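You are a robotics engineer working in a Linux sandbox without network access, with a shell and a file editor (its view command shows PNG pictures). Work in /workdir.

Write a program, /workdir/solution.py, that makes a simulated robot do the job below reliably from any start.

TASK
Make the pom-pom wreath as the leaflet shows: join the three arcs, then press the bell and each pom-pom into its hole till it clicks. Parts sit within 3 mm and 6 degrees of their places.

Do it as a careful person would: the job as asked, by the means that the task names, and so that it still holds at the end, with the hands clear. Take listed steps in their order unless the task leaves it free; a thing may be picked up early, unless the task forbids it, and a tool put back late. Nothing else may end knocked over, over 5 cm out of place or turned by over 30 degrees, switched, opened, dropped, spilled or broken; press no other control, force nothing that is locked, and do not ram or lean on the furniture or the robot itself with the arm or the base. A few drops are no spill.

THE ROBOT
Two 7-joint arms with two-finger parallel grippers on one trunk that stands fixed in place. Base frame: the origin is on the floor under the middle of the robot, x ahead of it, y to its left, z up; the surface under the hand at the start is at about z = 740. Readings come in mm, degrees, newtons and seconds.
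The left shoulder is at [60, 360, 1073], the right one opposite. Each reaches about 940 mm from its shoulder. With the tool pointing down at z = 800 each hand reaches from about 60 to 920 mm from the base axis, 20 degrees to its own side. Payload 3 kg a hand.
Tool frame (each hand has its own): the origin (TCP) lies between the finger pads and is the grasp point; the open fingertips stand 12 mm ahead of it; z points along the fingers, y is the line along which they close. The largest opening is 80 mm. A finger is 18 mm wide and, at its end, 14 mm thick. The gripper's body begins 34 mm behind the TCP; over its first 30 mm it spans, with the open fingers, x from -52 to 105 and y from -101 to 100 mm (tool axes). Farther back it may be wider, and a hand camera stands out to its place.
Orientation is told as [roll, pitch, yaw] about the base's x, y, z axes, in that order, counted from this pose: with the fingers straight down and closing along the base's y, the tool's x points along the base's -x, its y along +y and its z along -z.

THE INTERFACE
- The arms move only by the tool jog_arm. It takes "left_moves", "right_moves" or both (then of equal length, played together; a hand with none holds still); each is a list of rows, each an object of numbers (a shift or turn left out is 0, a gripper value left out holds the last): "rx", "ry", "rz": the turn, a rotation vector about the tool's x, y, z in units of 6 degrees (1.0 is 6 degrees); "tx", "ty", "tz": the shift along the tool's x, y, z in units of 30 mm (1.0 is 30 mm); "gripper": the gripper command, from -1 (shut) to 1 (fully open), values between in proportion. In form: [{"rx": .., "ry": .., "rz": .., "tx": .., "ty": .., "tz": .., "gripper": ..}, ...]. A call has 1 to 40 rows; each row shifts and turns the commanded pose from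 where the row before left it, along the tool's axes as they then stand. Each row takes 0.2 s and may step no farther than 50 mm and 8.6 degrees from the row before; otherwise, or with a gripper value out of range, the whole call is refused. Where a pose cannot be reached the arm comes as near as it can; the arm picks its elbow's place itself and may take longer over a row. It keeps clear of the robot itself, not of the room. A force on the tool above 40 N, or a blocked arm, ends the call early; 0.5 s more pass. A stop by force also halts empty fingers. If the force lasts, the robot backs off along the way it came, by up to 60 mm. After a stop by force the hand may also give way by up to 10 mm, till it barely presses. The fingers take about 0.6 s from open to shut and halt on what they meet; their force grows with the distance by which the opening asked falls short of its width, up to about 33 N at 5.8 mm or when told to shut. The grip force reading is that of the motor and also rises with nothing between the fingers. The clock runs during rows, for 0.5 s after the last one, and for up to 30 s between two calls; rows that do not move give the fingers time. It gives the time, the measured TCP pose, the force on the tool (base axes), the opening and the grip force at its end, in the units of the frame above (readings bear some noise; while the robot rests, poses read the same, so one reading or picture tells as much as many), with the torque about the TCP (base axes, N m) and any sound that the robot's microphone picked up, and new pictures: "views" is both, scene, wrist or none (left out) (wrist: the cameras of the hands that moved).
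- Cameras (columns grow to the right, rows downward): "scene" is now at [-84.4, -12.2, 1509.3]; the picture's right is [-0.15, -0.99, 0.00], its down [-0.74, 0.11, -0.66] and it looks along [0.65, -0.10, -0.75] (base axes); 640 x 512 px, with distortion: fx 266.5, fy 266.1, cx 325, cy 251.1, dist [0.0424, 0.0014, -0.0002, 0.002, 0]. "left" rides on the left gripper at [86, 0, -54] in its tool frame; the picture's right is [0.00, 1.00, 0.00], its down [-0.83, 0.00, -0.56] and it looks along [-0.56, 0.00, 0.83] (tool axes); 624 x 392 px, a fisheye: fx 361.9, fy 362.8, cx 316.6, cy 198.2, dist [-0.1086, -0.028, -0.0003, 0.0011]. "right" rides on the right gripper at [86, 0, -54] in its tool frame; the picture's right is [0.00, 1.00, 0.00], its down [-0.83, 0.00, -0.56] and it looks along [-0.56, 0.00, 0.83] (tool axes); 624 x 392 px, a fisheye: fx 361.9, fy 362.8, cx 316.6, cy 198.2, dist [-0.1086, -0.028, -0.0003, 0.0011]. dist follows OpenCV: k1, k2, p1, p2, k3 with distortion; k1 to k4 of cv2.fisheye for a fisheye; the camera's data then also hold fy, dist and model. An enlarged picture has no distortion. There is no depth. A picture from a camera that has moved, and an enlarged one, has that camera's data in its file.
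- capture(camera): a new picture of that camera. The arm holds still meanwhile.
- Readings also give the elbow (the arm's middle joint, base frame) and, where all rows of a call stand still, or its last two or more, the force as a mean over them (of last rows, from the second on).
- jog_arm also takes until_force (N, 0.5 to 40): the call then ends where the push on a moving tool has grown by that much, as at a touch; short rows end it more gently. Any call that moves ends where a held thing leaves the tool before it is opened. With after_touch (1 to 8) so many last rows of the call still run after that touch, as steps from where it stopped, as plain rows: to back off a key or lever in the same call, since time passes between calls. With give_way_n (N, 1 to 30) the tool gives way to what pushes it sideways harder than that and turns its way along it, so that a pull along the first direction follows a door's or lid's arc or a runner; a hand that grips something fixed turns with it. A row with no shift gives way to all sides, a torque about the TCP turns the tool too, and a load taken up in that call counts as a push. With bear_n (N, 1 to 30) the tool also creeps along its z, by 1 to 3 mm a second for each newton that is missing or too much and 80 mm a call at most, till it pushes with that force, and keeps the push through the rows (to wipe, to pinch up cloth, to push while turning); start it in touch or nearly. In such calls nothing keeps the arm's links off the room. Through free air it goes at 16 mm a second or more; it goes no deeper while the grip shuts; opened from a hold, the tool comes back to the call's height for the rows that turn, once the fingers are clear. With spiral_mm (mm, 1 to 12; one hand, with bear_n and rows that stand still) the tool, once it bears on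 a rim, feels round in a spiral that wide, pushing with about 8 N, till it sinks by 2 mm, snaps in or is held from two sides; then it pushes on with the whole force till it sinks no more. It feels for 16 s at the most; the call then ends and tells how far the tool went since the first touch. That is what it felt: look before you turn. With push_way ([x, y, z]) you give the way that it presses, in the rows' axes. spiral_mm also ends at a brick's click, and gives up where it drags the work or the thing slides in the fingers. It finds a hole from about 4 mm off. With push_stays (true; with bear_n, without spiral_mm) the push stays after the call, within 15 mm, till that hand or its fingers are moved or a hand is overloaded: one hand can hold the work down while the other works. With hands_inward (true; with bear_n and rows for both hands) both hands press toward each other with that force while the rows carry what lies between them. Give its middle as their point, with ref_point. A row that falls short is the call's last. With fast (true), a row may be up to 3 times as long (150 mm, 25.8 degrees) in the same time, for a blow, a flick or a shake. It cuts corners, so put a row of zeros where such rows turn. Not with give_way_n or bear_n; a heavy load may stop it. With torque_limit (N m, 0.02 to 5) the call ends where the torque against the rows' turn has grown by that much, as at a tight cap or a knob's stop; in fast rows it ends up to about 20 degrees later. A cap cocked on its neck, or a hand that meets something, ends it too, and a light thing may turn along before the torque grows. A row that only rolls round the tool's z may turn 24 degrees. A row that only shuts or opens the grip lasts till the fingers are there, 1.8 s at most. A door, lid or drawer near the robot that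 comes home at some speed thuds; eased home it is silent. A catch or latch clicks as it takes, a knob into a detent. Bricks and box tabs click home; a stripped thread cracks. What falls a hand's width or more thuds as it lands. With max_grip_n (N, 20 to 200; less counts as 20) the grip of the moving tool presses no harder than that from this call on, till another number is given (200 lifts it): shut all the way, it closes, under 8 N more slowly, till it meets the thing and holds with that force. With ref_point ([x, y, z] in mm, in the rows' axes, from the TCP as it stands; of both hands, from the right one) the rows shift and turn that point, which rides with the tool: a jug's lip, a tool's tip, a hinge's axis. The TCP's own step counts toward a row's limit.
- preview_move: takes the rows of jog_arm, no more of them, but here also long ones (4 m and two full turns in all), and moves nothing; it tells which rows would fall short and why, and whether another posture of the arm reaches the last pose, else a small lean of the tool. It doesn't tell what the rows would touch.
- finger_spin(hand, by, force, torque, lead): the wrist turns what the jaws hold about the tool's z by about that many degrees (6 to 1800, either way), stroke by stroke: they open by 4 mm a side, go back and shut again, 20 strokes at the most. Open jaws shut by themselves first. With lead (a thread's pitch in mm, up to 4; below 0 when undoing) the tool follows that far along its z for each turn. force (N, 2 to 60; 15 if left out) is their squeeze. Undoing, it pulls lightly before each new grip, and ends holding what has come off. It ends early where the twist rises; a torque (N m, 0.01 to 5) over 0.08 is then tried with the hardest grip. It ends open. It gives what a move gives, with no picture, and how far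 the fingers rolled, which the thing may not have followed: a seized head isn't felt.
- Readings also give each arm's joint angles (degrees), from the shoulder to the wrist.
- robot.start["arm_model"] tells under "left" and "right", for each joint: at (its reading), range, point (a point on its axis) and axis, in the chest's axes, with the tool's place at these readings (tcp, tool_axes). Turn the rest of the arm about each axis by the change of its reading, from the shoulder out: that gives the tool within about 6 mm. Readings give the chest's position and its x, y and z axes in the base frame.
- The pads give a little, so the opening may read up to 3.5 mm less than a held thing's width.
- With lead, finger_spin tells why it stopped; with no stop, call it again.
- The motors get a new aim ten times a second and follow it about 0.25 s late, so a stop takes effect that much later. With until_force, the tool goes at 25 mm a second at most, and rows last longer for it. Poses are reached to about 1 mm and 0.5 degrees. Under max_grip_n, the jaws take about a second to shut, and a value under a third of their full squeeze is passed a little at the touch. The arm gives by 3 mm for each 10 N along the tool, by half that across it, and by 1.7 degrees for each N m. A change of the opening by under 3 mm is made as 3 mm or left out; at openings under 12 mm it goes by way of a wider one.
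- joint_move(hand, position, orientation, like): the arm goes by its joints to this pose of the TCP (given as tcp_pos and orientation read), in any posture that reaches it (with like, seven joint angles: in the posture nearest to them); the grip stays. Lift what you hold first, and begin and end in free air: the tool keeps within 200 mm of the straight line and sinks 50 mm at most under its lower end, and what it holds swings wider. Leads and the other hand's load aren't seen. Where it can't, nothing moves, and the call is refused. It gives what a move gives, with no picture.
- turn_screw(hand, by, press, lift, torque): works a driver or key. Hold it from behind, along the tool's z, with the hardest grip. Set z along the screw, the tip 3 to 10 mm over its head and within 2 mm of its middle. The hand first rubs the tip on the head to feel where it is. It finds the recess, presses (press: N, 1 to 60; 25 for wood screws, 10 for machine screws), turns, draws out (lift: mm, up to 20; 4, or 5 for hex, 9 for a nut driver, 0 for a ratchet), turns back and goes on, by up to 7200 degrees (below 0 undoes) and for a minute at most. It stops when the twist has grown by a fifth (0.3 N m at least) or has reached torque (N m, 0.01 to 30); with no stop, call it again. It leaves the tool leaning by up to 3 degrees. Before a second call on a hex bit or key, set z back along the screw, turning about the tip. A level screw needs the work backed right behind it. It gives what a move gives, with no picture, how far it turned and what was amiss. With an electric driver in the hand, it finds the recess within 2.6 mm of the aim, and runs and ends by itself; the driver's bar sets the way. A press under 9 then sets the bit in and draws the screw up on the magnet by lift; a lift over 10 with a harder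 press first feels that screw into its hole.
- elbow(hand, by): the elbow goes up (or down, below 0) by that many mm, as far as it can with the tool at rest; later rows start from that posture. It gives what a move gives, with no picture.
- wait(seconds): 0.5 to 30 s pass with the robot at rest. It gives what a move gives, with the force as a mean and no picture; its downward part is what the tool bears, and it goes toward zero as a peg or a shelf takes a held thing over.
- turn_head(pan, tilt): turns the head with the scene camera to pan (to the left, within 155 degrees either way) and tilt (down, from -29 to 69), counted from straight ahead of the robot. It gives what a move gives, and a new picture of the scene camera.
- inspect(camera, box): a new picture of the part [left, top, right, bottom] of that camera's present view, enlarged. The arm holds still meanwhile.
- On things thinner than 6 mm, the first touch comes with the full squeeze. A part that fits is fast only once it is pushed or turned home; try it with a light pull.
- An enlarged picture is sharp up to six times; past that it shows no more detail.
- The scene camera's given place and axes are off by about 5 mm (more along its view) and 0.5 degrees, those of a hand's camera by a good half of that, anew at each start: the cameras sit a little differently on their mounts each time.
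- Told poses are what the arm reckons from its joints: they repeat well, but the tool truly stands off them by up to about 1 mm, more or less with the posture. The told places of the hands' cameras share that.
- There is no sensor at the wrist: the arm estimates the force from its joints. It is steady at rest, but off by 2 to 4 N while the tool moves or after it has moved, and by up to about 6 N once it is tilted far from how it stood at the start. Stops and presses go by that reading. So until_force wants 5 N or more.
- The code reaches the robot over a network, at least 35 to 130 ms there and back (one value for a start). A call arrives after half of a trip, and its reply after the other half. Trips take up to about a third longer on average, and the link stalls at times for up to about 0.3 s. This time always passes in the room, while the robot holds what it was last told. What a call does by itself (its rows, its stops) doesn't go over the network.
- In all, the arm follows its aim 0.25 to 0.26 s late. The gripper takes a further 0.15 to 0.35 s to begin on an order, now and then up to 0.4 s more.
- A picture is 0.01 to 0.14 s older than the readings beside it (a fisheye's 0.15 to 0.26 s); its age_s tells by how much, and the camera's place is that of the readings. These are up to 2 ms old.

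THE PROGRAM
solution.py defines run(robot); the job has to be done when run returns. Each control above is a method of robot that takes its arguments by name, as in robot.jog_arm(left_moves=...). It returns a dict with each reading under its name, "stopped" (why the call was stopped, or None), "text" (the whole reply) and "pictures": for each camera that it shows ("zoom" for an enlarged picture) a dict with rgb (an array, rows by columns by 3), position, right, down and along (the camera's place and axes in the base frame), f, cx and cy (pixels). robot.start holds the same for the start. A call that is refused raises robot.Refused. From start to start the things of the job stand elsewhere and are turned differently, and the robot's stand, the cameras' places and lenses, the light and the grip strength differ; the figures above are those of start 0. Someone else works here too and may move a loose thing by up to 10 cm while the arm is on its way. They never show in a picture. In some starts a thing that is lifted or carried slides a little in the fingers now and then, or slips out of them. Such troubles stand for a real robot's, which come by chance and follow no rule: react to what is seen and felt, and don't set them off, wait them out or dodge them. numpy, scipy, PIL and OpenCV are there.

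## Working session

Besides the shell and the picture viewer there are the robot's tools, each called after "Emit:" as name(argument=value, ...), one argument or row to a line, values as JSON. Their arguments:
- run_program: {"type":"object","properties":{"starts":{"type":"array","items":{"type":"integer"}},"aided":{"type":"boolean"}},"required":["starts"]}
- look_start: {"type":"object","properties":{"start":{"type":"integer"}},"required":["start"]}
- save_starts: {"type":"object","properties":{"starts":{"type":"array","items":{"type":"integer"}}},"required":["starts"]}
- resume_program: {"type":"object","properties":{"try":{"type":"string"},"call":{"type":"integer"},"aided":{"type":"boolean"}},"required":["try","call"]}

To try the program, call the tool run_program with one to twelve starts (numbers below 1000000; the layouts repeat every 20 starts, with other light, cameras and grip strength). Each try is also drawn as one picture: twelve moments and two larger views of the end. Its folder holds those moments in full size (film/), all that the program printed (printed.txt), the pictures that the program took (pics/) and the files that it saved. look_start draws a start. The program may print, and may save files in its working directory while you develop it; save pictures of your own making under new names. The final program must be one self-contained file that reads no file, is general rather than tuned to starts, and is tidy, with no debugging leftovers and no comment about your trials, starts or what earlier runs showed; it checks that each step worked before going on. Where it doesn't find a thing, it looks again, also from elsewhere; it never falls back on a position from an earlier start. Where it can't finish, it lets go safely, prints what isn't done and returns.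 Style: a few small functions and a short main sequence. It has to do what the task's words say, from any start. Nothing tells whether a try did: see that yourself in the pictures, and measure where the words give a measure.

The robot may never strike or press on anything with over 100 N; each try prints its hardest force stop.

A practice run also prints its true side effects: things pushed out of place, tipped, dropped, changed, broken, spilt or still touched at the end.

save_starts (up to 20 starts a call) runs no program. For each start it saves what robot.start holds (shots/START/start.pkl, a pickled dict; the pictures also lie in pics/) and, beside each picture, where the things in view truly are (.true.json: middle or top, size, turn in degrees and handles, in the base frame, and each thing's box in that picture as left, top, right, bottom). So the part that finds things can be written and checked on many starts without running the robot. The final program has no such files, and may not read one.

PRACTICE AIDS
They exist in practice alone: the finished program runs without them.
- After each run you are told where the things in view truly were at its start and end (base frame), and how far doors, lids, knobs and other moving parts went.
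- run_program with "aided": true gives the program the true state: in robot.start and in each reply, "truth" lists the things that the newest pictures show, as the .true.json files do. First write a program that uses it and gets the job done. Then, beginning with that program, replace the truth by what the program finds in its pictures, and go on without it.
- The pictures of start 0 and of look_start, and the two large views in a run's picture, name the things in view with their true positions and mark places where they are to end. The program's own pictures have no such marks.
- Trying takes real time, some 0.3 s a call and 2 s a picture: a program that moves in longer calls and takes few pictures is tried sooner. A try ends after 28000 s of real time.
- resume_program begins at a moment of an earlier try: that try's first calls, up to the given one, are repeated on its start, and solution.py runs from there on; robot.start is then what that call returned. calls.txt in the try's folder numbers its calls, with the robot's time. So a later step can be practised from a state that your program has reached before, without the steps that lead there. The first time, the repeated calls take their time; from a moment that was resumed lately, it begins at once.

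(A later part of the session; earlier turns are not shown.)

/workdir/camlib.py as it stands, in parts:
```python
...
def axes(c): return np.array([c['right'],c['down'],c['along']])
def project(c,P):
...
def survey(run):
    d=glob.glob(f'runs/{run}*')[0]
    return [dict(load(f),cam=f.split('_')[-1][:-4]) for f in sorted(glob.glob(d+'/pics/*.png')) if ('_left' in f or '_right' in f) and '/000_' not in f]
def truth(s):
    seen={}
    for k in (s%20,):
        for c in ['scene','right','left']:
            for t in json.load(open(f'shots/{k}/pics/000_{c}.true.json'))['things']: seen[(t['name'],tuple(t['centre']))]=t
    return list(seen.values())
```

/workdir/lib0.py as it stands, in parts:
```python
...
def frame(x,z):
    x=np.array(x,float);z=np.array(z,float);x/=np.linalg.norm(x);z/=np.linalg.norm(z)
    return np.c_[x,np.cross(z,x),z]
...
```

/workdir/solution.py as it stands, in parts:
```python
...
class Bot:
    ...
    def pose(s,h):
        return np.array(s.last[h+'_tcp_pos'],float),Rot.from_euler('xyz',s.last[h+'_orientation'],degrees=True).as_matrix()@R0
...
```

View /workdir/v/a.png

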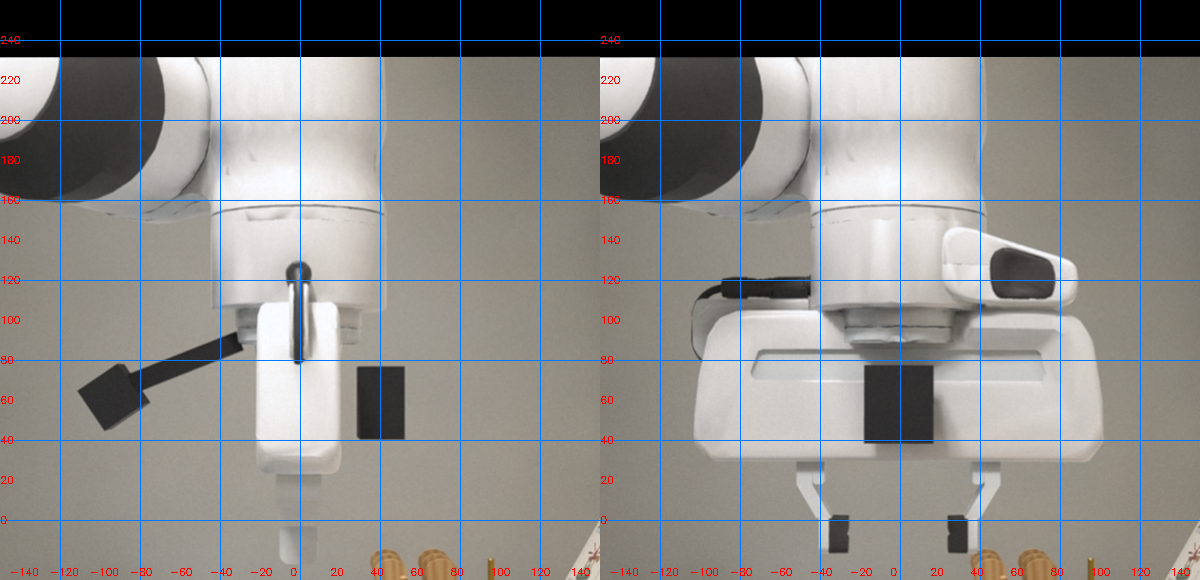

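```bash
cd /workdir
cat > t2.py <<'E'
from camlib import *
from scipy.optimize import least_squares
from scipy.spatial.transform import Rotation as Rot
import sys,time
X0,Y0,NX,NY=200,-750,800,1500
def flat(c,z,res=1.0):
    X,Y=np.meshgrid(np.arange(X0,X0+NX,res),np.arange(Y0,Y0+NY,res),indexing='ij')
    P=np.stack([X,Y,X*0+z],-1); uv=project(c,P).astype(np.float32)
    h,w=c['rgb'].shape[:2]; m=np.zeros((h,w),np.uint8); cv2.circle(m,(int(c['cx']),int(c['cy'])),305,1,-1)
    cv2.fillPoly(m,[np.array([[240,285],[385,285],[480,392],[145,392]])],0)
    d=P-c['position']; ok=(cv2.remap(m,uv[...,0],uv[...,1],cv2.INTER_NEAREST)>0)&(d@c['along']>0)&(np.hypot(d[...,0],d[...,1])<-1.2*d[...,2])
    return cv2.remap(c['rgb'],uv[...,0],uv[...,1],cv2.INTER_LINEAR).astype(np.float32),ok
def holes(c):
    im,ok=flat(c,755); t=np.median(im[ok],0); n=im/t
    wood=(np.log((n[...,0]+.02)/(n[...,2]+.02))>0.3)&(n[...,1]>n[...,2])
    R=im[...,0]; top=cv2.morphologyEx(R,cv2.MORPH_CLOSE,cv2.getStructuringElement(cv2.MORPH_ELLIPSE,(13,13)))
    dark=1-R/(top+1)
    k,lab,st,ce=cv2.connectedComponentsWithStats(((dark>0.25)&ok).astype(np.uint8))
    a=np.arange(16)*np.pi/8; ring=np.c_[np.cos(a),np.sin(a)]*7; out=[]
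    for i in range(1,k):
        if 14<=st[i,4]<=60 and max(st[i,2:4])<=10 and min(st[i,2:4])>=4:
            q=np.rint(ce[i][::-1]+ring).astype(int)
            if (q<0).any() or (q>=im.shape[:2]).any() or not (wood&ok)[q[:,0],q[:,1]].all(): continue
            r,s=np.rint(ce[i][::-1]).astype(int); w=np.clip(dark[r-5:r+6,s-5:s+6]-0.15,0,0.2); g=np.arange(-5,6)
            out.append([X0+r+w.sum(1)@g/w.sum(),Y0+s+w.sum(0)@g/w.sum(),755])
    return np.array(out).reshape(-1,3)
def calib(V,show=True):
    obs=[(j,p) for j,v in enumerate(V) for p in v['holes']]
    P=np.array([p for j,p in obs]); J=np.array([j for j,p in obs])
    from scipy.cluster.hierarchy import fclusterdata
    L=fclusterdata(P[:,:2],14,'distance')-1
    keep=np.bincount(L)[L]>=2; P,J=P[keep],J[keep]; L=np.unique(L[keep],return_inverse=True)[1]; n=L.max()+1
    A=np.array([axes(v) for v in V])[J]; C=np.array([v['position'] for v in V])[J]; H=np.array([v['cam']=='right' for v in V])[J].astype(int)
    D=np.einsum('nij,nj->ni',A,P-C)
    def res(x):
        t=x[:6].reshape(2,3)[H]; r=x[6:12].reshape(2,3)[H]; Q=x[12:].reshape(-1,3)[L]
        d=np.einsum('nji,nj->ni',A,Rot.from_rotvec(r*.001).apply(D)); c=C+np.einsum('nji,nj->ni',A,t)
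        e=c+d*((Q[:,2]-c[:,2])/d[:,2])[:,None]-Q
        z=x[12:].reshape(-1,3)[:,2]; zp=np.where(z<757,752,762)
        return np.r_[e[:,:2].ravel()/0.4,x[:6]/3,x[6:12]/5,(z-zp)/ZS]
    x=np.r_[np.zeros(12),np.array([P[L==i].mean(0) for i in range(n)]).ravel()]
    for ZS in (20,1.0):
        s=least_squares(res,x,loss='soft_l1'); x=s.x
        if show: print('  obs',np.bincount(H),'holes',n,'rms',np.median(np.abs(s.fun[:2*len(P)])).round(2)*.4,x[:12].round(1), np.sort(x[12:].reshape(-1,3)[:,2]).round(1)[[1,5,-6,-2]])
    return x
if __name__=='__main__':
  for s in range(20,30):
    V=survey(f'010_start{s}'); t=time.time()
    for v in V: v['holes']=holes(v)
    print(s,time.time()-t); x=calib(V); Q=x[12:].reshape(-1,3)
    for t in truth(s):
        if t['name']=='wreath arc':
            a=np.radians(t['yaw']+90); C=np.array(t['centre'][:2])-69.75*np.array([np.cos(a),np.sin(a)])
            hs=C+88*np.c_[np.cos(a+np.radians([-45,-15,15,45])),np.sin(a+np.radians([-45,-15,15,45]))]
            d=np.linalg.norm(Q[None,:,:2]-hs[:,None],axis=2); m=d.min(1)<6; q=Q[d.argmin(1)]
            print('    ',(q[m,:2]-hs[m]).mean(0).round(1),np.linalg.norm(np.diff(q[m,:2],axis=0),axis=1).round(2))
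E
python3 t2.py
```

```text
20 1.6211450099945068
  obs [44 50] holes 23 rms 0.22799999999999998 [-1.1  3.4  2.8  0.5  5.2 -1.4  7.1 -0.9  4.4  9.4  3.7  6.3] [753.8 754.1 765.  765.9]
  obs [44 50] holes 23 rms 0.236 [-0.6  2.2  5.1  0.6  3.9  0.6  6.6 -1.9  4.4  8.6  3.4  6.1] [751.4 751.6 762.7 763. ]
     [ 2.2 -0.5] [45.6  46.08 45.8 ]
     [ 1.6 -1.4] [45.74 88.37]
21 1.7984042167663574
  obs [43 61] holes 22 rms 0.264 [ 2.5  5.3 -3.9 -1.3  4.1 -5.6  9.5 -4.7  5.6 -5.  -8.9  2.4] [754.8 755.1 764.8 765. ]
  obs [43 61] holes 22 rms 0.292 [ 2.1  3.9 -1.5 -1.   2.8 -3.3  8.8 -3.7  5.5 -5.3 -9.6  2.4] [752.  752.4 762.1 762.3]
     [1.1 1.9] [46.33 44.7  45.99]
     [-1.   2.1] [45.53 45.52]
22 1.606760025024414
  obs [61 60] holes 23 rms 0.10800000000000001 [ 3.5  2.3 -0.3  2.4 -2.1  2.5 -3.6 -3.9 -2.7 -3.9  0.5  0.7] [752.5 752.9 762.8 763. ]
  obs [61 60] holes 23 rms 0.096 [ 3.4  2.   0.2  2.3 -2.4  3.  -3.8 -3.7 -2.7 -4.   0.5  0.9] [751.8 752.2 762.1 762.3]
     [-1.  -0.3] [87.93 45.48]
     [-0.2 -1.2] [45.74 45.53 45.58]
23 1.5302038192749023
  obs [47 71] holes 25 rms 0.136 [ 2.8  0.   3.4  1.6  1.7 -8.5 -4.1  3.1  3.3 -0.2  2.7 -0.5] [753.3 753.6 763.7 776.4]
  obs [47 71] holes 25 rms 0.144 [ 2.8 -0.8  4.8  1.6  0.9 -7.2 -4.5  3.1  3.1 -0.5  2.8 -0.5] [751.8 752.  762.2 773.8]
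     [1.8 0. ] [45.57 45.48 45.32]
     [ 1.8 -0.5] [87.9  45.63]
24 1.569185733795166
  obs [40 59] holes 22 rms 0.164 [ 2.3  4.3 10.1  1.3  1.2 -1.5  6.3  3.4 -6.7  3.4  1.6 -7.6] [749.5 749.6 759.7 760.1]
  obs [40 59] holes 22 rms 0.188 [ 2.6  5.4  8.3  1.3  2.3 -3.4  6.8  2.7 -6.7  3.9  1.6 -7.5] [751.6 751.8 761.9 762.2]
     [-0.3  2.1] [45.46]
     [-0.6 -0.4] [45.55 45.59 45.68]
25 1.6385209560394287
  obs [41 69] holes 24 rms 0.13999999999999999 [ 4.9  1.7 -0.5  1.5  3.4  0.6  2.9 -6.6  3.1 -0.2  4.   2.3] [753.7 754.1 764.3 764.5]
  obs [41 69] holes 24 rms 0.164 [ 4.5  0.8  0.9  1.4  2.4  2.2  2.5 -5.8  3.3 -0.8  4.1  2.4] [751.9 752.2 762.2 762.4]
     [0.6 1.1] [45.68 45.51 45.3 ]
     [-0.1  0.9] [45.71 45.37 45.84]
26 1.5866813659667969
  obs [54 69] holes 24 rms 0.11599999999999999 [-0.2  0.5 -0.7 -0.1  0.8 -3.5  0.8  1.6  0.4 -1.4  3.4 -2. ] [751.3 751.4 761.4 761.9]
  obs [54 69] holes 24 rms 0.124 [-0.2  0.8 -1.1 -0.1  1.1 -3.9  1.   1.6  0.4 -1.1  3.4 -2. ] [751.9 751.9 761.9 762.4]
     [-1.4  1.4] [45.55 45.42]
     [-0.5 -0.7] [45.6  45.61 45.49]
27 1.5788376331329346
  obs [62 59] holes 27 rms 0.168 [ 2.5 -1.4  0.7 -0.  -0.2 -1.1  1.8 -0.  -4.8 -2.7  0.8 -5.8] [752.4 752.6 762.6 775.5]
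  obs [62 59] holes 27 rms 0.192 [ 2.2 -1.6  1.  -0.3 -0.5 -0.4  1.9  0.5 -4.7 -2.7  1.6 -5.3] [751.9 752.1 762.  766.1]
     [-0.5 -0.3] [45.49 45.74 45.49]
     [ 0.3 -1.3] [45.7  45.35 45.54]
28 1.6891796588897705
  obs [65 42] holes 25 rms 0.21200000000000002 [-1.1 -0.7 -4.1 -0.5 -3.7  3.5  0.7 -3.1  3.7 -8.5 -4.9  4.3] [752.  752.2 762.1 762.9]
  obs [65 42] holes 25 rms 0.20400000000000001 [-1.6 -0.6 -4.2 -1.6 -3.8  4.2  0.9 -2.   3.9 -8.1 -2.2  5.6] [752.  752.1 761.9 762.5]
     [ 1.1 -1.6] [45.64 45.55 45.37]
     [ 0.9 -0.5] [45.58 87.75]
29 1.5152838230133057
  obs [66 60] holes 24 rms 0.196 [ 1.7  0.5 -8.6  2.4  2.2 -1.  -4.   2.4 -2.8 -2.4  4.  -2.9] [753.  753.4 763.  763.2]
  obs [66 60] holes 24 rms 0.196 [ 1.6 -0.  -7.7  2.6  1.6 -0.1 -4.2  2.8 -2.8 -2.8  3.6 -2.8] [751.9 752.3 761.9 762.1]
     [ 0.6 -0.1] [45.69 45.6  45.61]
     [ 0.1 -0.4] [45.76 45.53 45.53]
```

```bash
cd /workdir; cat > t3.py <<'E'
from t2 import *
from scipy.cluster.hierarchy import fclusterdata
import pickle
def calib2(V,FS,PV):
    obs=[(j,p) for j,v in enumerate(V) for p in v['holes']]
    P=np.array([p for j,p in obs]); J=np.array([j for j,p in obs])
    L=fclusterdata(P[:,:2],14,'distance')-1
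    keep=np.bincount(L)[L]>=2; P,J=P[keep],J[keep]; L=np.unique(L[keep],return_inverse=True)[1]; n=L.max()+1
    A=np.array([axes(v) for v in V])[J]; C=np.array([v['position'] for v in V])[J]; H=np.array([v['cam']=='right' for v in V])[J].astype(int)
    D=np.einsum('nij,nj->ni',A,P-C); D/=np.linalg.norm(D,axis=1,keepdims=True); m=len(V)
    th=np.arccos(D[:,2]); ph=D[:,:2]/np.sin(th)[:,None]
    def res(x):
        t=x[:6].reshape(2,3)[H]; r=x[6:12].reshape(2,3)[H]; f=x[12:14][H]; pv=x[14:14+3*m].reshape(m,3)[J]; QQ=x[14+3*m:].reshape(-1,3); Q=QQ[L]
        t2=th*(1-0.1086*th**2)/(1-3*.1086*th**2)*f*.001+th; D2=np.c_[ph*np.sin(t2)[:,None],np.cos(t2)]
        d=np.einsum('nji,nj->ni',A,Rot.from_rotvec(r*.001).apply(D2)); c=C+np.einsum('nji,nj->ni',A,t)+pv
        e=c+d*((Q[:,2]-c[:,2])/d[:,2])[:,None]-Q
        z=QQ[:,2]; zp=np.where(z<757,752,762)
        return np.r_[e[:,:2].ravel()/0.2,x[:6]/4,x[6:12]/5,x[12:14]/FS,x[14:14+3*m]/PV,(z-zp)/ZS]
    x=np.r_[np.zeros(14+3*m),np.array([P[L==i].mean(0) for i in range(n)]).ravel()]
    for ZS in (20,.5):
        s=least_squares(res,x,loss='soft_l1'); x=s.x
    print('  ',FS,PV,'med',(np.median(np.abs(s.fun[:2*len(P)]))*.2).round(3),x[:14].round(1), np.abs(x[14:14+3*m]).max().round(1))
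    return x
for s in range(20,26):
    V=survey(f'010_start{s}')
    for v in V: v['holes']=holes(v)
    print(s,V[0]['f'],V[0]['dist'],V[1]['f'],V[1]['cx'])
    for FS,PV in ((.01,.01),(10,.01),(.01,.6),(10,.6)): calib2(V,FS,PV)
E
python3 t3.py
```

```text
20 361.9 [-0.1086 -0.028  -0.0003  0.0011] 361.9 316.6
   0.01 0.01 med 0.183 [-0.8  2.6  5.   0.6  3.8  0.7  7.3 -1.4  4.7  8.5  3.3  6.4 -0.   0. ] 0.0
   10 0.01 med 0.181 [-0.8  2.5  5.1  0.7  4.1  1.8  7.2 -1.6  4.8  9.3  3.2  6.3  0.   2.4] 0.0
   0.01 0.6 med 0.057 [ 0.7  0.1  6.2  1.6  3.4  0.3  2.  -4.7  3.6  6.3  1.2  3.6 -0.  -0. ] 1.5
   10 0.6 med 0.059 [ 0.7  0.1  5.8  1.6  3.4  0.3  2.  -4.6  3.6  6.3  1.3  3.6 -0.8 -0.1] 1.5
21 361.9 [-0.1086 -0.028  -0.0003  0.0011] 361.9 316.6
   0.01 0.01 med 0.203 [ 2.2  3.9 -1.5 -0.9  2.8 -3.2  8.6 -3.8  4.8 -5.  -9.6  1.7  0.  -0. ] 0.0
   10 0.01 med 0.206 [ 1.3  3.2  1.  -0.9  2.9 -5.   7.1 -1.2  5.1 -5.  -9.9  1.9  5.9 -3.3] 0.0
   0.01 0.6 med 0.057 [  2.    2.3  -1.6  -0.9   4.1  -2.7   4.5  -3.9   6.1  -0.9 -10.6   4.3
   0.    0. ] 1.2
   10 0.6 med 0.059 [  1.8   2.3  -0.9  -0.9   4.1  -2.7   4.6  -3.1   6.2  -1.  -10.6   4.3
   1.7   0.1] 1.2
22 361.9 [-0.1086 -0.028  -0.0003  0.0011] 361.9 316.6
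   0.01 0.01 med 0.081 [ 3.4  2.   0.2  2.4 -2.4  3.  -3.7 -3.7 -2.7 -3.8  0.5  0.9 -0.  -0. ] 0.0
   10 0.01 med 0.075 [ 3.5  2.2 -1.4  2.2 -2.3  2.7 -3.4 -3.8 -2.5 -3.7  0.8  0.9 -3.1 -0.7] 0.0
   0.01 0.6 med 0.043 [ 3.2  2.5  0.2  1.9 -2.8  3.3 -2.4 -3.4 -2.6 -4.6  1.6  1.4 -0.  -0. ] 0.5
   10 0.6 med 0.043 [ 3.3  2.6 -0.5  1.8 -2.8  2.9 -2.2 -3.5 -2.5 -4.4  2.   1.5 -1.5 -0.9] 0.5
23 361.9 [-0.1086 -0.028  -0.0003  0.0011] 361.9 316.6
   0.01 0.01 med 0.12 [ 2.7 -0.8  4.8  1.5  1.  -7.2 -4.7  3.2  3.  -0.5  2.9 -0.5 -0.  -0. ] 0.0
   10 0.01 med 0.12 [ 2.9 -0.8  4.5  1.4  0.9 -8.3 -4.5  2.8  3.  -0.6  3.3 -0.5 -0.8 -2.1] 0.0
   0.01 0.6 med 0.057 [ 2.8 -0.5  4.9  1.3 -0.  -7.1 -3.6  2.8  3.5 -2.9  3.4 -0.3  0.  -0. ] 0.6
   10 0.6 med 0.058 [ 2.8 -0.5  5.2  1.3  0.  -7.5 -3.6  2.9  3.5 -2.8  3.5 -0.3  0.6 -0.7] 0.6
24 361.9 [-0.1086 -0.028  -0.0003  0.0011] 361.9 316.6
   0.01 0.01 med 0.166 [ 2.6  5.5  8.4  1.3  2.4 -3.4  7.1  2.7 -6.7  3.9  1.5 -7.5  0.  -0. ] 0.0
   10 0.01 med 0.149 [ 2.5  5.4  9.6  1.3  2.4 -4.2  6.8  2.9 -6.9  3.9  1.6 -7.5  2.6 -1.4] 0.0
   0.01 0.6 med 0.055 [ 2.3  4.1  7.8  1.1  2.2 -3.3  1.6  3.4 -5.7  3.9  1.9 -7.2  0.   0. ] 1.2
   10 0.6 med 0.051 [ 2.1  3.9  8.2  1.1  2.2 -3.1  1.2  3.9 -5.6  3.7  1.8 -7.2  0.8  0.6] 1.3
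25 361.9 [-0.1086 -0.028  -0.0003  0.0011] 361.9 316.6
   0.01 0.01 med 0.145 [ 4.6  1.   1.   1.4  2.4  2.3  2.8 -6.1  3.3 -0.7  4.2  2.4 -0.  -0. ] 0.0
   10 0.01 med 0.14 [ 4.7  1.   1.   1.4  2.4  2.   2.8 -6.1  3.3 -0.7  4.2  2.4 -0.1 -0.5] 0.0
   0.01 0.6 med 0.045 [ 4.1  0.1  0.5  1.1  2.2  2.6  0.2 -4.6  3.1 -1.1  4.7  2.7  0.  -0. ] 0.6
   10 0.6 med 0.044 [ 4.2  0.1  0.6  1.1  2.2  2.3  0.2 -4.7  3.  -1.2  4.6  2.7  0.  -0.7] 0.6
```

```bash
cd /workdir
cat > t4.py <<'E'
from t2 import *
for s in range(20,30):
    V=survey(f'010_start{s}'); T=truth(s)
    for cam in ('left','right'):
        st={}
        tabs=[]
        for v in V:
            if v['cam']!=cam: continue
            im,ok=flat(v,758,2.0); t=np.median(im[ok],0); tabs.append(t); L=np.log((im+2)/(t+2))
            F=np.stack([L[...,0]-L[...,2],L[...,0]-L[...,1],L[...,1]],-1)
            def add(name,p,r=3):
                i,j=int((p[0]-X0)/2),int((p[1]-Y0)/2)
                if ok[i-r:i+r+1,j-r:j+r+1].all(): st.setdefault(name,[]).append(np.median(F[i-r:i+r+1,j-r:j+r+1].reshape(-1,3),0))
            for th in T:
                c=np.array(th['centre']); a=np.radians(th['yaw']); nm=th['name'].replace('big ','').replace(' pom-pom','').replace('wreath ','').replace('pom-pom ','')
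                if 'arc' in nm: add('arc',c[:2]+18*np.array([-np.sin(a),np.cos(a)]))
                elif nm=='block': add(nm,c+15)
                elif c[2]<765 and nm in('white','red','green','bell'): add(nm,c[:2]-6*np.array([np.cos(a),np.sin(a)]))
        tabs=np.array(tabs); w=np.log(tabs[:,0]/tabs[:,2])
        print(s,cam[0],'tab %d-%d rb %.2f..%.2f'%(tabs[:,1].min(),tabs[:,1].max(),w.min(),w.max()),' '.join(f"{k[:3]} {np.median(st[k],0).round(2)}".replace('0.','.').replace('  ',' ') for k in ('white','arc','block','bell','red','green') if k in st))
E
python3 t4.py
```

```text
20 l tab 144-172 rb 0.18..0.27 whi [.06 .02 .21] arc [ .67 .25 -.06] red [ 1.86 2.03 -1.94] gre [-.55 -1.27 -.68]
20 r tab 143-171 rb 0.15..0.31 whi [-.03 -.01 .25] arc [ .6  .22 -.06] blo [ .48 .19 -.03] red [ 1.77 1.95 -1.85] gre [-.59 -1.27 -.65]
21 l tab 135-157 rb -0.06..0.00 whi [.06 .03 .31] arc [ .64 .24 -. ] red [ 1.84 2.04 -2.19] gre [-.64 -1.34 -.71]
21 r tab 142-163 rb 0.00..0.11 whi [.07 .03 .2 ] arc [.51 .2 .17] blo [ .52 .19 -.07] bel [ 1.54 .31 -.48] red [ 1.73 2.  -2.12] gre [-.65 -1.32 -.75]
22 l tab 132-151 rb 0.00..0.08 whi [.05 .02 .23] arc [.31 .13 .09] blo [ .54 .22 -.25] red [ 1.78 2.  -2. ] gre [-.63 -1.3 -.7 ]
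22 r tab 134-171 rb 0.03..0.18 whi [.05 .01 .18] arc [.5 .19 .09] blo [ .53 .2 -.06] bel [ 1.2  .22 -.25] red [ 1.75 1.96 -1.96] gre [-.62 -1.29 -.77]
23 l tab 137-162 rb 0.06..0.12 whi [.06 .03 .19] arc [.65 .24 .02] red [ 1.78 2.01 -1.94] gre [-.6 -1.28 -.69]
23 r tab 134-160 rb 0.05..0.16 whi [-.01 .01 .22] arc [.53 .21 .05] blo [ .52 .2 -.09] bel [ 1.93 .33 -.74] red [ 1.8  1.98 -1.88] gre [-.6 -1.3 -.75]
24 l tab 152-181 rb 0.01..0.07 whi [.09 .03 .11] arc [.62 .23 .03] red [ 1.81 1.98 -2.07] gre [-.53 -1.2 -.82]
24 r tab 130-160 rb -0.01..0.10 whi [.05 .02 .24] arc [.51 .19 .18] blo [ .49 .2 -.05] bel [ 1.29 .24 -.3 ] red [ 1.74 2.02 -2.03] gre [-.59 -1.3 -.68]
25 l tab 168-207 rb 0.04..0.10 whi [.02 .01 .25] arc [.58 .22 .04] red [ 1.74 1.9 -1.9 ] gre [-.54 -1.2 -.75]
25 r tab 145-174 rb 0.06..0.17 whi [.04 .02 .2 ] arc [.52 .19 .15] blo [ .47 .19 -.03] bel [ 1.58 .32 -.61] red [ 1.76 1.97 -1.86] gre [-.57 -1.27 -.76]
26 l tab 148-179 rb -0.06..0.04 whi [.05 .02 .21] arc [.56 .22 .04] blo [ .52 .19 -.08] red [ 1.75 1.98 -2.07] gre [-.63 -1.29 -.8 ]
26 r tab 130-153 rb 0.08..0.20 whi [.01 .02 .27] arc [.51 .21 .13] blo [.4 .18 .06] bel [ 1.64 .3 -.5 ] red [ 1.72 2.  -1.84] gre [-.63 -1.31 -.63]
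27 l tab 142-162 rb -0.06..0.10 whi [.07 .03 .22] arc [.61 .24 . ] blo [ .53 .2 -.14] red [ 1.79 1.99 -1.99] gre [-.64 -1.32 -.75]
27 r tab 126-153 rb -0.03..0.07 whi [.03 .03 .23] arc [.55 .22 .14] blo [ .54 .21 -.13] bel [ 1.35 .24 -.08] red [ 1.78 2.01 -1.96] gre [-.66 -1.33 -.6 ]
28 l tab 142-155 rb 0.05..0.18 whi [.07 .04 .21] arc [.63 .23 .03] blo [ .51 .19 -.02] bel [ 1.03 .2 -.19] red [ 1.84 2.07 -2.07] gre [-.58 -1.29 -.7 ]
28 r tab 125-162 rb 0.12..0.26 whi [.05 .02 .19] arc [.52 .21 .14] bel [ 1.76 .29 -.53] red [ 1.95 2.1 -2.22] gre [-.61 -1.33 -.59]
29 l tab 142-164 rb 0.07..0.11 whi [.06 .03 .23] arc [.6 .23 .05] bel [ 1.61 .3 -.42] gre [-.57 -1.26 -.72]
29 r tab 159-179 rb 0.11..0.21 whi [.01 .  .2 ] arc [.5 .19 .1 ] blo [ .53 .2 -.12] bel [ 1.25 .24 -.33] red [ 1.72 1.93 -1.86] gre [-.57 -1.21 -.66]
```

```bash
cd /workdir
cat > s1_base.py <<'E'
"""Make the pom-pom wreath: join the three arcs, then press in the bell and the pom-poms.

The hand cameras survey the table and are calibrated on the drilled holes. A bell or pom-pom
lies on its side, so one hand pinches its peg and the other takes the ball along the peg's
axis and presses it home. Lengths are in mm and angles in degrees, in the base frame.
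"""
from dataclasses import dataclass, field
from itertools import product

import cv2
import numpy as np
from scipy import ndimage
from scipy.cluster.hierarchy import fclusterdata
from scipy.optimize import least_squares, minimize
from scipy.spatial.transform import Rotation

# The kit. An arc's own frame has its origin in the ring's middle and its x axis through the
# arc's middle; the tab is at +60 degrees and the socket at -60.
TABLE, ARC_TOP, BLOCK_TOP = 740.0, 752.0, 762.0
INNER, HOLE_CIRCLE, OUTER = 66.0, 88.0, 110.0
ARC_HOLES = (45, 15, -15, -45)
LOOP_ANGLE, LOOP_AT, LOOP_RADIUS = -15, 119.0, 11.0
BLOCK_SIZE = (185.0, 120.0)
RADIUS = {"bell": 17.5, "red": 20.0, "green": 20.0, "white": 20.0}
COLLAR, PEG = 2.0, 12.0  # how far their ends stand out from the ball
# The leaflet's steps 4 to 7; the holes are counted round the ring from the one at the loop.
LEAFLET = (("bell", (0,)), ("red", (4, 8)), ("green", (2, 6, 10)), ("white", (1, 3, 5, 7, 9, 11)))

HANDS = ("left", "right")
SIDE = {"left": 1, "right": -1}
OTHER = {"left": "right", "right": "left"}
X, Y, UP = np.eye(3)


class Setback(Exception):
    """A step did not work; it may be tried again."""


# ---------------------------------------------------------------- geometry

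def unit(vector):
    return vector / np.linalg.norm(vector, axis=-1, keepdims=True)


def heading(angle):
    """The level unit vector(s) at that angle from the x axis."""
    angle = np.radians(angle)
    return np.stack([np.cos(angle), np.sin(angle), np.zeros_like(angle)], -1)


def bearing(vector):
    return np.degrees(np.arctan2(vector[..., 1], vector[..., 0]))


def wrapped(angle):
    return (angle + 180) % 360 - 180


def level_distance(a, b):
    return np.linalg.norm((a - b)[..., :2], axis=-1)


def at_height(point, z):
    return np.array([point[0], point[1], z], float)


def turn(vector):
    """The rotation matrix of a rotation vector in degrees."""
    return Rotation.from_rotvec(vector, degrees=True).as_matrix()


def tool_axes(yaw, pitch=0.0, roll=0.0):
    """Axes (columns) of a tool that points down; a positive pitch raises its camera."""
    return turn(UP * yaw) @ np.diag([-1.0, 1.0, -1.0]) @ turn(Y * pitch) @ turn(X * roll)


@dataclass
class Pose:
    at: np.ndarray
    axes: np.ndarray

    def shifted(self, shift):
        return Pose(self.at + shift, self.axes)

    def backed(self, distance):
        return self.shifted(-distance * self.axes[:, 2])

    def to_base(self, points):
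        return self.at + points @ self.axes.T

    def to_tool(self, points):
        return (points - self.at) @ self.axes


@dataclass(eq=False)
class Ball:
    """The bell or a pom-pom; peg is the way its peg points, once that has been seen."""
    kind: str
    at: np.ndarray
    peg: np.ndarray = None
    peg_is_sure: bool = False
    failures: int = 0

    @property
    def radius(self):
        return RADIUS[self.kind]


@dataclass(eq=False)
class Arc:
    """One arc, or several that are joined on at the first one's tab."""
    centre: np.ndarray
    angle: float
    has_loop: bool
    count: int = 1

    def point(self, angle, radius=HOLE_CIRCLE):
        return self.centre + np.asarray(radius)[..., None] * heading(self.angle + np.asarray(angle))

    def holes(self):
        return self.point([a + 120 * i for i in range(self.count) for a in ARC_HOLES])

    def outline(self):
        end = 120 * self.count - 60
        sweep = np.linspace(-60, end, 24 * self.count)
        parts = [self.point(sweep, OUTER), self.point(sweep[::-1], INNER)]
        if self.count < 3:
            parts.insert(1, self.point([end, end + 7, end + 8, end], [95, 99, 79, 81]))
            parts.append(self.point([-60, -52, -53, -60], [81, 79, 99, 95]))
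        return np.vstack(parts)

    def loop(self):
        return self.point(LOOP_ANGLE, LOOP_AT) + LOOP_RADIUS * heading(np.arange(0, 360, 30))


# ---------------------------------------------------------------- pictures

@dataclass
class Camera:
    """What is learnt of a hand camera: how it sits off its told place, and the table's colour."""
    shift: np.ndarray = field(default_factory=lambda: np.zeros(3))
    twist: np.ndarray = field(default_factory=lambda: np.zeros(3))
    grey: np.ndarray = field(default_factory=lambda: np.ones(3))


class View:
    """A hand camera's picture, with the fingers that stand in it masked out."""

    def __init__(self, picture, camera, fingers=()):
        self.picture, self.camera = picture, camera
        self.told_axes = unit(np.array([picture[k] for k in ("right", "down", "along")], float))
        self.clear = np.ones(picture["rgb"].shape[:2], np.uint8)
        for corners in fingers:
            cv2.fillConvexPoly(self.clear, cv2.convexHull(self.project(corners).astype(np.int32)), 0)

    @property
    def at(self):
        return self.picture["position"] + self.camera.shift @ self.told_axes

    @property
    def axes(self):
        return turn(self.camera.twist).T @ self.told_axes

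    def project(self, points):
        p = self.picture
        x, y, z = np.moveaxis((points - self.at) @ self.axes.T, -1, 0)
        off = np.hypot(x, y) + 1e-9
        angle = np.minimum(np.arctan2(off, z), 1.3)
        if p.get("model") == "fisheye":
            scale = angle * np.polyval([*p["dist"][::-1], 1], angle ** 2) / off
        else:
            scale = np.tan(angle) / off
        return np.stack([p["f"] * x * scale + p["cx"], p.get("fy", p["f"]) * y * scale + p["cy"]], -1)

    def sample(self, points):
        """The white-balanced colours at a grid of points, and which of the points are in view."""
        pixels = self.project(points).astype(np.float32)
        rgb = cv2.remap(self.picture["rgb"], pixels, None, cv2.INTER_LINEAR).astype(np.float32)
        seen = cv2.remap(self.clear, pixels, None, cv2.INTER_NEAREST) > 0
        seen &= unit(points - self.at) @ self.axes[2] > np.cos(np.radians(54))
        return (rgb + 3) / self.camera.grey.astype(np.float32), seen


def grid(middle, half, step, across=X, along=Y):
    ticks = np.arange(-half, half + step / 2, step)
    return middle + ticks[:, None, None] * across + ticks[None, :, None] * along


def disc(radius):
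    ticks = np.arange(-int(radius), int(radius) + 1)
    return (np.hypot(ticks[:, None], ticks) <= radius).astype(np.uint8)


def ramp(values, low, high):
    return np.clip((values - low) / (high - low), 0, 1)


def tints(rgb):
    """How much redder than blue, and than green, each colour is."""
    logs = np.log(rgb)
    return logs[..., 0] - logs[..., 2], logs[..., 0] - logs[..., 1]


def is_wood(rgb):
    warm, red = tints(rgb)
    return (warm > 0.27) & (red > 0.0) & (red < 0.75)


def dark_spots(rgb, seen, step):
    """Grid places (fractional indices) of the drilled holes in a picture of the wood's plane."""
    bright = cv2.GaussianBlur(rgb[..., 0], (0, 0), 0.3 / step)
    dark = 1 - bright / cv2.morphologyEx(bright, cv2.MORPH_CLOSE, disc(5.5 / step))
    wood = is_wood(rgb) & seen
    _, _, stats, middles = cv2.connectedComponentsWithStats(((dark > 0.25) & seen).astype(np.uint8))
    rim = heading(np.arange(0, 360, 20))[:, :2] * 5.5 / step
    reach = int(5 / step)
    ticks = np.arange(-reach, reach + 1)
    spots = []
    for (_, _, *sides, area), middle in zip(stats, middles[:, ::-1]):
        if not (14 <= area * step ** 2 <= 55 and 4 <= min(sides) * step and max(sides) * step <= 9.5):
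            continue
        if ndimage.map_coordinates(wood, (middle + rim).T, order=0).mean() < 0.9:
            continue
        i, j = np.rint(middle).astype(int)
        weight = ramp(dark[i - reach:i + reach + 1, j - reach:j + reach + 1], 0.15, 0.35)
        if weight.shape == (len(ticks), len(ticks)):
            weight = weight * disc(reach)
            spots.append([i + weight.sum(1) @ ticks / weight.sum(), j + weight.sum(0) @ ticks / weight.sum()])
    return np.reshape(spots, (-1, 2))


def find_holes(view, plane):
    """The holes that a view shows, as points of a plane grid."""
    across, along = plane[1, 0] - plane[0, 0], plane[0, 1] - plane[0, 0]
    spots = dark_spots(*view.sample(plane), np.linalg.norm(across))
    return plane[0, 0] + spots @ np.array([across, along])
E
cat > dev.py <<'E'
# offline helpers
import glob, json, time, pickle, sys
import camlib
from camlib import truth
exec(open('s1_base.py').read())
def show(im,name='a',s=1):
    im=np.asarray(im)
    if im.dtype==bool: im=im*255
    im=np.clip(im,0,255).astype(np.uint8)
    if s!=1: im=cv2.resize(im,None,fx=s,fy=s,interpolation=cv2.INTER_AREA)
    cv2.imwrite(f'v/{name}.png',im[...,::-1] if im.ndim==3 else im)
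MOUNT=np.array([[0,1,0],[-0.8275,0,-0.5615],[-0.5615,0,0.8275]])
def toolpose(p):
    A=np.array([p['right'],p['down'],p['along']]); R=A.T@MOUNT
    return Pose(p['position']-R@np.array([86,0,-54.]),R)
def finger_corners(pose,width):
    out=[]
    for s in (1,-1):
        for (y0,y1),(z0,z1) in (((0,15),(-6,13)),((0,28),(-36,-2))):
            out.append(pose.to_base(np.array([[x,s*(width/2+y),z] for x in (-13,13) for y in (y0-3,y1+3) for z in (z0,z1+3)])))
    return out
def load_survey(run,n=12):
    cams={h:Camera() for h in HANDS}
    return [View(p,cams[p['cam']],finger_corners(toolpose(p),2)) for p in camlib.survey(run)[:n]],cams
def true_balls(s):
    out=[]
    for t in truth(s):
        k=[k for k in RADIUS if k in t['name']]
        if k and ('pom' in t['name'] or 'bell' in t['name']):
            tl=np.radians(t['tilt']); d=heading(t['yaw'])*np.sin(tl)-UP*np.cos(tl)
            out.append(Ball(k[0],np.array(t['centre'])-6*d,d))
    return out
def true_arcs(s):
    out=[]
    for t in truth(s):
        if 'arc' in t['name']:
            h='hanger' in t['name']; a=t['yaw']+90
            out.append(Arc(at_height(np.array(t['centre'])-(79.25 if h else 69.75)*heading(a),ARC_TOP),a,h))
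    return out
E
cat > s2_survey.py <<'E'


# ---------------------------------------------------------------- the survey of the table

MAP_CORNER, MAP_SHAPE, CELL = np.array([140.0, -840.0, 0.0]), (480, 840), 2.0


def table_plane(z, step=CELL):
    rows, columns = (np.arange(n * CELL / step) * step for n in MAP_SHAPE)
    return MAP_CORNER + UP * z + rows[:, None, None] * X + columns[None, :, None] * Y


def to_cells(points):
    return (points - MAP_CORNER)[..., :2] / CELL


def paint(canvas, outline, value=1):
    corners = np.rint(to_cells(outline)[:, ::-1] * 16).astype(np.int32)
    return cv2.fillPoly(canvas, [corners], value, shift=4)


def learn_greys(views):
    """The table fills most of the survey: its colour is each camera's white balance."""
    plane = table_plane(TABLE, 8.0)
    for camera in {id(view.camera): view.camera for view in views}.values():
        samples = [view.sample(plane) for view in views if view.camera is camera]
        colours = np.vstack([rgb[seen] for rgb, seen in samples])
        grey = np.exp(np.median(np.log(colours / colours[:, 1:2]), axis=0))
        camera.grey = camera.grey * grey


def calibrate(views):
    """Find how the hand cameras sit on their mounts, from holes that show in several views."""
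    cameras = list({id(view.camera): view.camera for view in views}.values())
    found = [find_holes(view, table_plane((ARC_TOP + BLOCK_TOP) / 2, 1.0)) for view in views]
    points = np.vstack(found)
    if len(points) < 30:
        raise Setback("too few holes show to calibrate the cameras")
    in_view = np.repeat(np.arange(len(views)), [len(holes) for holes in found])
    groups = fclusterdata(points[:, :2], 14, "distance")
    shared = np.bincount(groups)[groups] > 1
    points, in_view = points[shared], in_view[shared]
    hole = np.unique(groups[shared], return_inverse=True)[1]
    of_camera = np.array([view.camera is cameras[1] for view in views], int)[in_view]
    told_axes = np.array([view.told_axes for view in views])[in_view]
    told_at = np.array([view.picture["position"] for view in views])[in_view]
    rays = np.array([views[v].axes @ (p - views[v].at) for v, p in zip(in_view, points)])

    def misfit(values, height_slack):
        shifts, twists, sways, holes = np.split(values.reshape(-1, 3), [2, 4, 4 + len(views)])
        ways = Rotation.from_rotvec(twists[of_camera], degrees=True).apply(rays)
        ways = np.einsum("nji,nj->ni", told_axes, ways)
        gaps = holes[hole] - told_at - sways[in_view] - np.einsum("nji,nj->ni", told_axes, shifts[of_camera])
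        misses = gaps[:, :2] - ways[:, :2] * gaps[:, 2:] / ways[:, 2:]
        heights = np.minimum(abs(holes[:, 2] - ARC_TOP), abs(holes[:, 2] - BLOCK_TOP))
        return np.concatenate([misses.ravel() / 0.2, shifts.ravel() / 4, twists.ravel() / 0.3,
                               sways.ravel() / 0.5, heights / height_slack])

    means = [points[hole == i].mean(0) for i in range(hole.max() + 1)]
    values = np.concatenate([np.zeros(3 * (4 + len(views))), np.ravel(means)])
    for height_slack in (30, 0.5):
        values = least_squares(misfit, values, loss="soft_l1", args=(height_slack,), max_nfev=40).x
    for i, camera in enumerate(cameras):
        camera.shift, camera.twist = values.reshape(-1, 3)[[i, 2 + i]]
E
cat > t5.py <<'E'
from dev import *
exec(open('s2_survey.py').read())
for s in range(20,30):
    V,cams=load_survey(f'010_start{s}'); t=time.time()
    learn_greys(V); calibrate(V)
    print(s,round(time.time()-t,1),[(c.shift.round(1),c.twist.round(2),c.grey.round(2)) for c in cams.values()])
    pickle.dump({h:(c.shift,c.twist,c.grey) for h,c in cams.items()},open(f'v/cal{s}.pkl','wb'))
    if s in (25,27):
        P=table_plane(748); S=[v.sample(P) for v in V]
        st=np.array([np.where(m[...,None],r*150/np.median(r[m][:,1]),np.nan) for r,m in S]); med=np.nan_to_num(np.nanmedian(st,0))
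        show(med[::-1,::-1],f'm{s}')
cv2.imwrite('v/a.png',cv2.resize(np.vstack([cv2.imread('v/m25.png'),cv2.imread('v/m27.png')]),None,fx=1.4,fy=1.4))
E
python3 t5.py 2>&1 | grep -v -i warn
```

```text
  st=np.array([np.where(m[...,None],r*150/np.median(r[m][:,1]),np.nan) for r,m in S]); med=np.nan_to_num(np.nanmedian(st,0))
20 2.9 [(array([-0.3,  0.6,  6.4]), array([ 0.19, -0.12,  0.26]), array([1.05, 1.  , 0.88])), (array([1.7, 3.5, 0.4]), array([0.36, 0.07, 0.22]), array([1.06, 1.  , 0.91]))]
21 2.9 [(array([ 2.2,  3. , -1.5]), array([ 0.36, -0.25,  0.35]), array([0.95, 1.  , 1.02])), (array([-0.9,  4.3, -2.6]), array([-0.04, -0.6 ,  0.24]), array([0.98, 1.  , 0.99]))]
22 2.7 [(array([3.2, 2.6, 0.2]), array([-0.13, -0.19, -0.15]), array([0.99, 1.  , 1.  ])), (array([ 1.9, -2.9,  3.2]), array([-0.28,  0.09,  0.09]), array([0.98, 1.  , 0.98]))]
23 2.9 [(array([ 2.8, -0.6,  4.9]), array([-0.23,  0.16,  0.18]), array([0.99, 1.  , 0.94])), (array([ 1.3,  0.2, -7.1]), array([-0.13,  0.2 , -0.02]), array([0.97, 1.  , 0.95]))]
24 2.7 [(array([2.3, 3.9, 7.8]), array([ 0.06,  0.18, -0.34]), array([0.98, 1.  , 0.97])), (array([ 1.1,  2.2, -3.3]), array([ 0.23,  0.1 , -0.41]), array([0.97, 1.  , 0.99]))]
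25 3.0 [(array([4.4, 0.3, 0.6]), array([ 0.03, -0.3 ,  0.17]), array([1.  , 1.  , 0.97])), (array([1.1, 2.6, 2.7]), array([0.01, 0.27, 0.16]), array([1.02, 1.  , 0.97]))]
26 2.9 [(array([-1. ,  0.6, -1.4]), array([0.  , 0.22, 0.05]), array([0.95, 1.  , 1.02])), (array([ 0. ,  0.9, -3.7]), array([-0.1 ,  0.19, -0.1 ]), array([1.02, 1.  , 0.96]))]
27 2.9 [(array([ 2. , -0.9,  1.5]), array([ 0.24,  0.04, -0.25]), array([0.95, 1.  , 1.01])), (array([ 0.3,  0.2, -0.6]), array([-0.03,  0.03, -0.3 ]), array([0.96, 1.  , 1.  ]))]
28 2.3 [(array([-1.8, -0.7, -3.9]), array([ 0.07, -0.1 ,  0.21]), array([1.  , 1.  , 0.95])), (array([-1.6, -1.5,  4.1]), array([-0.09, -0.07,  0.28]), array([1.03, 1.  , 0.92]))]
29 2.4 [(array([ 1.8,  0.1, -6.7]), array([-0.18,  0.09, -0.16]), array([1.01, 1.  , 0.95])), (array([ 2.9,  1.4, -0. ]), array([-0.18,  0.13, -0.15]), array([1.03, 1.  , 0.94]))]
```

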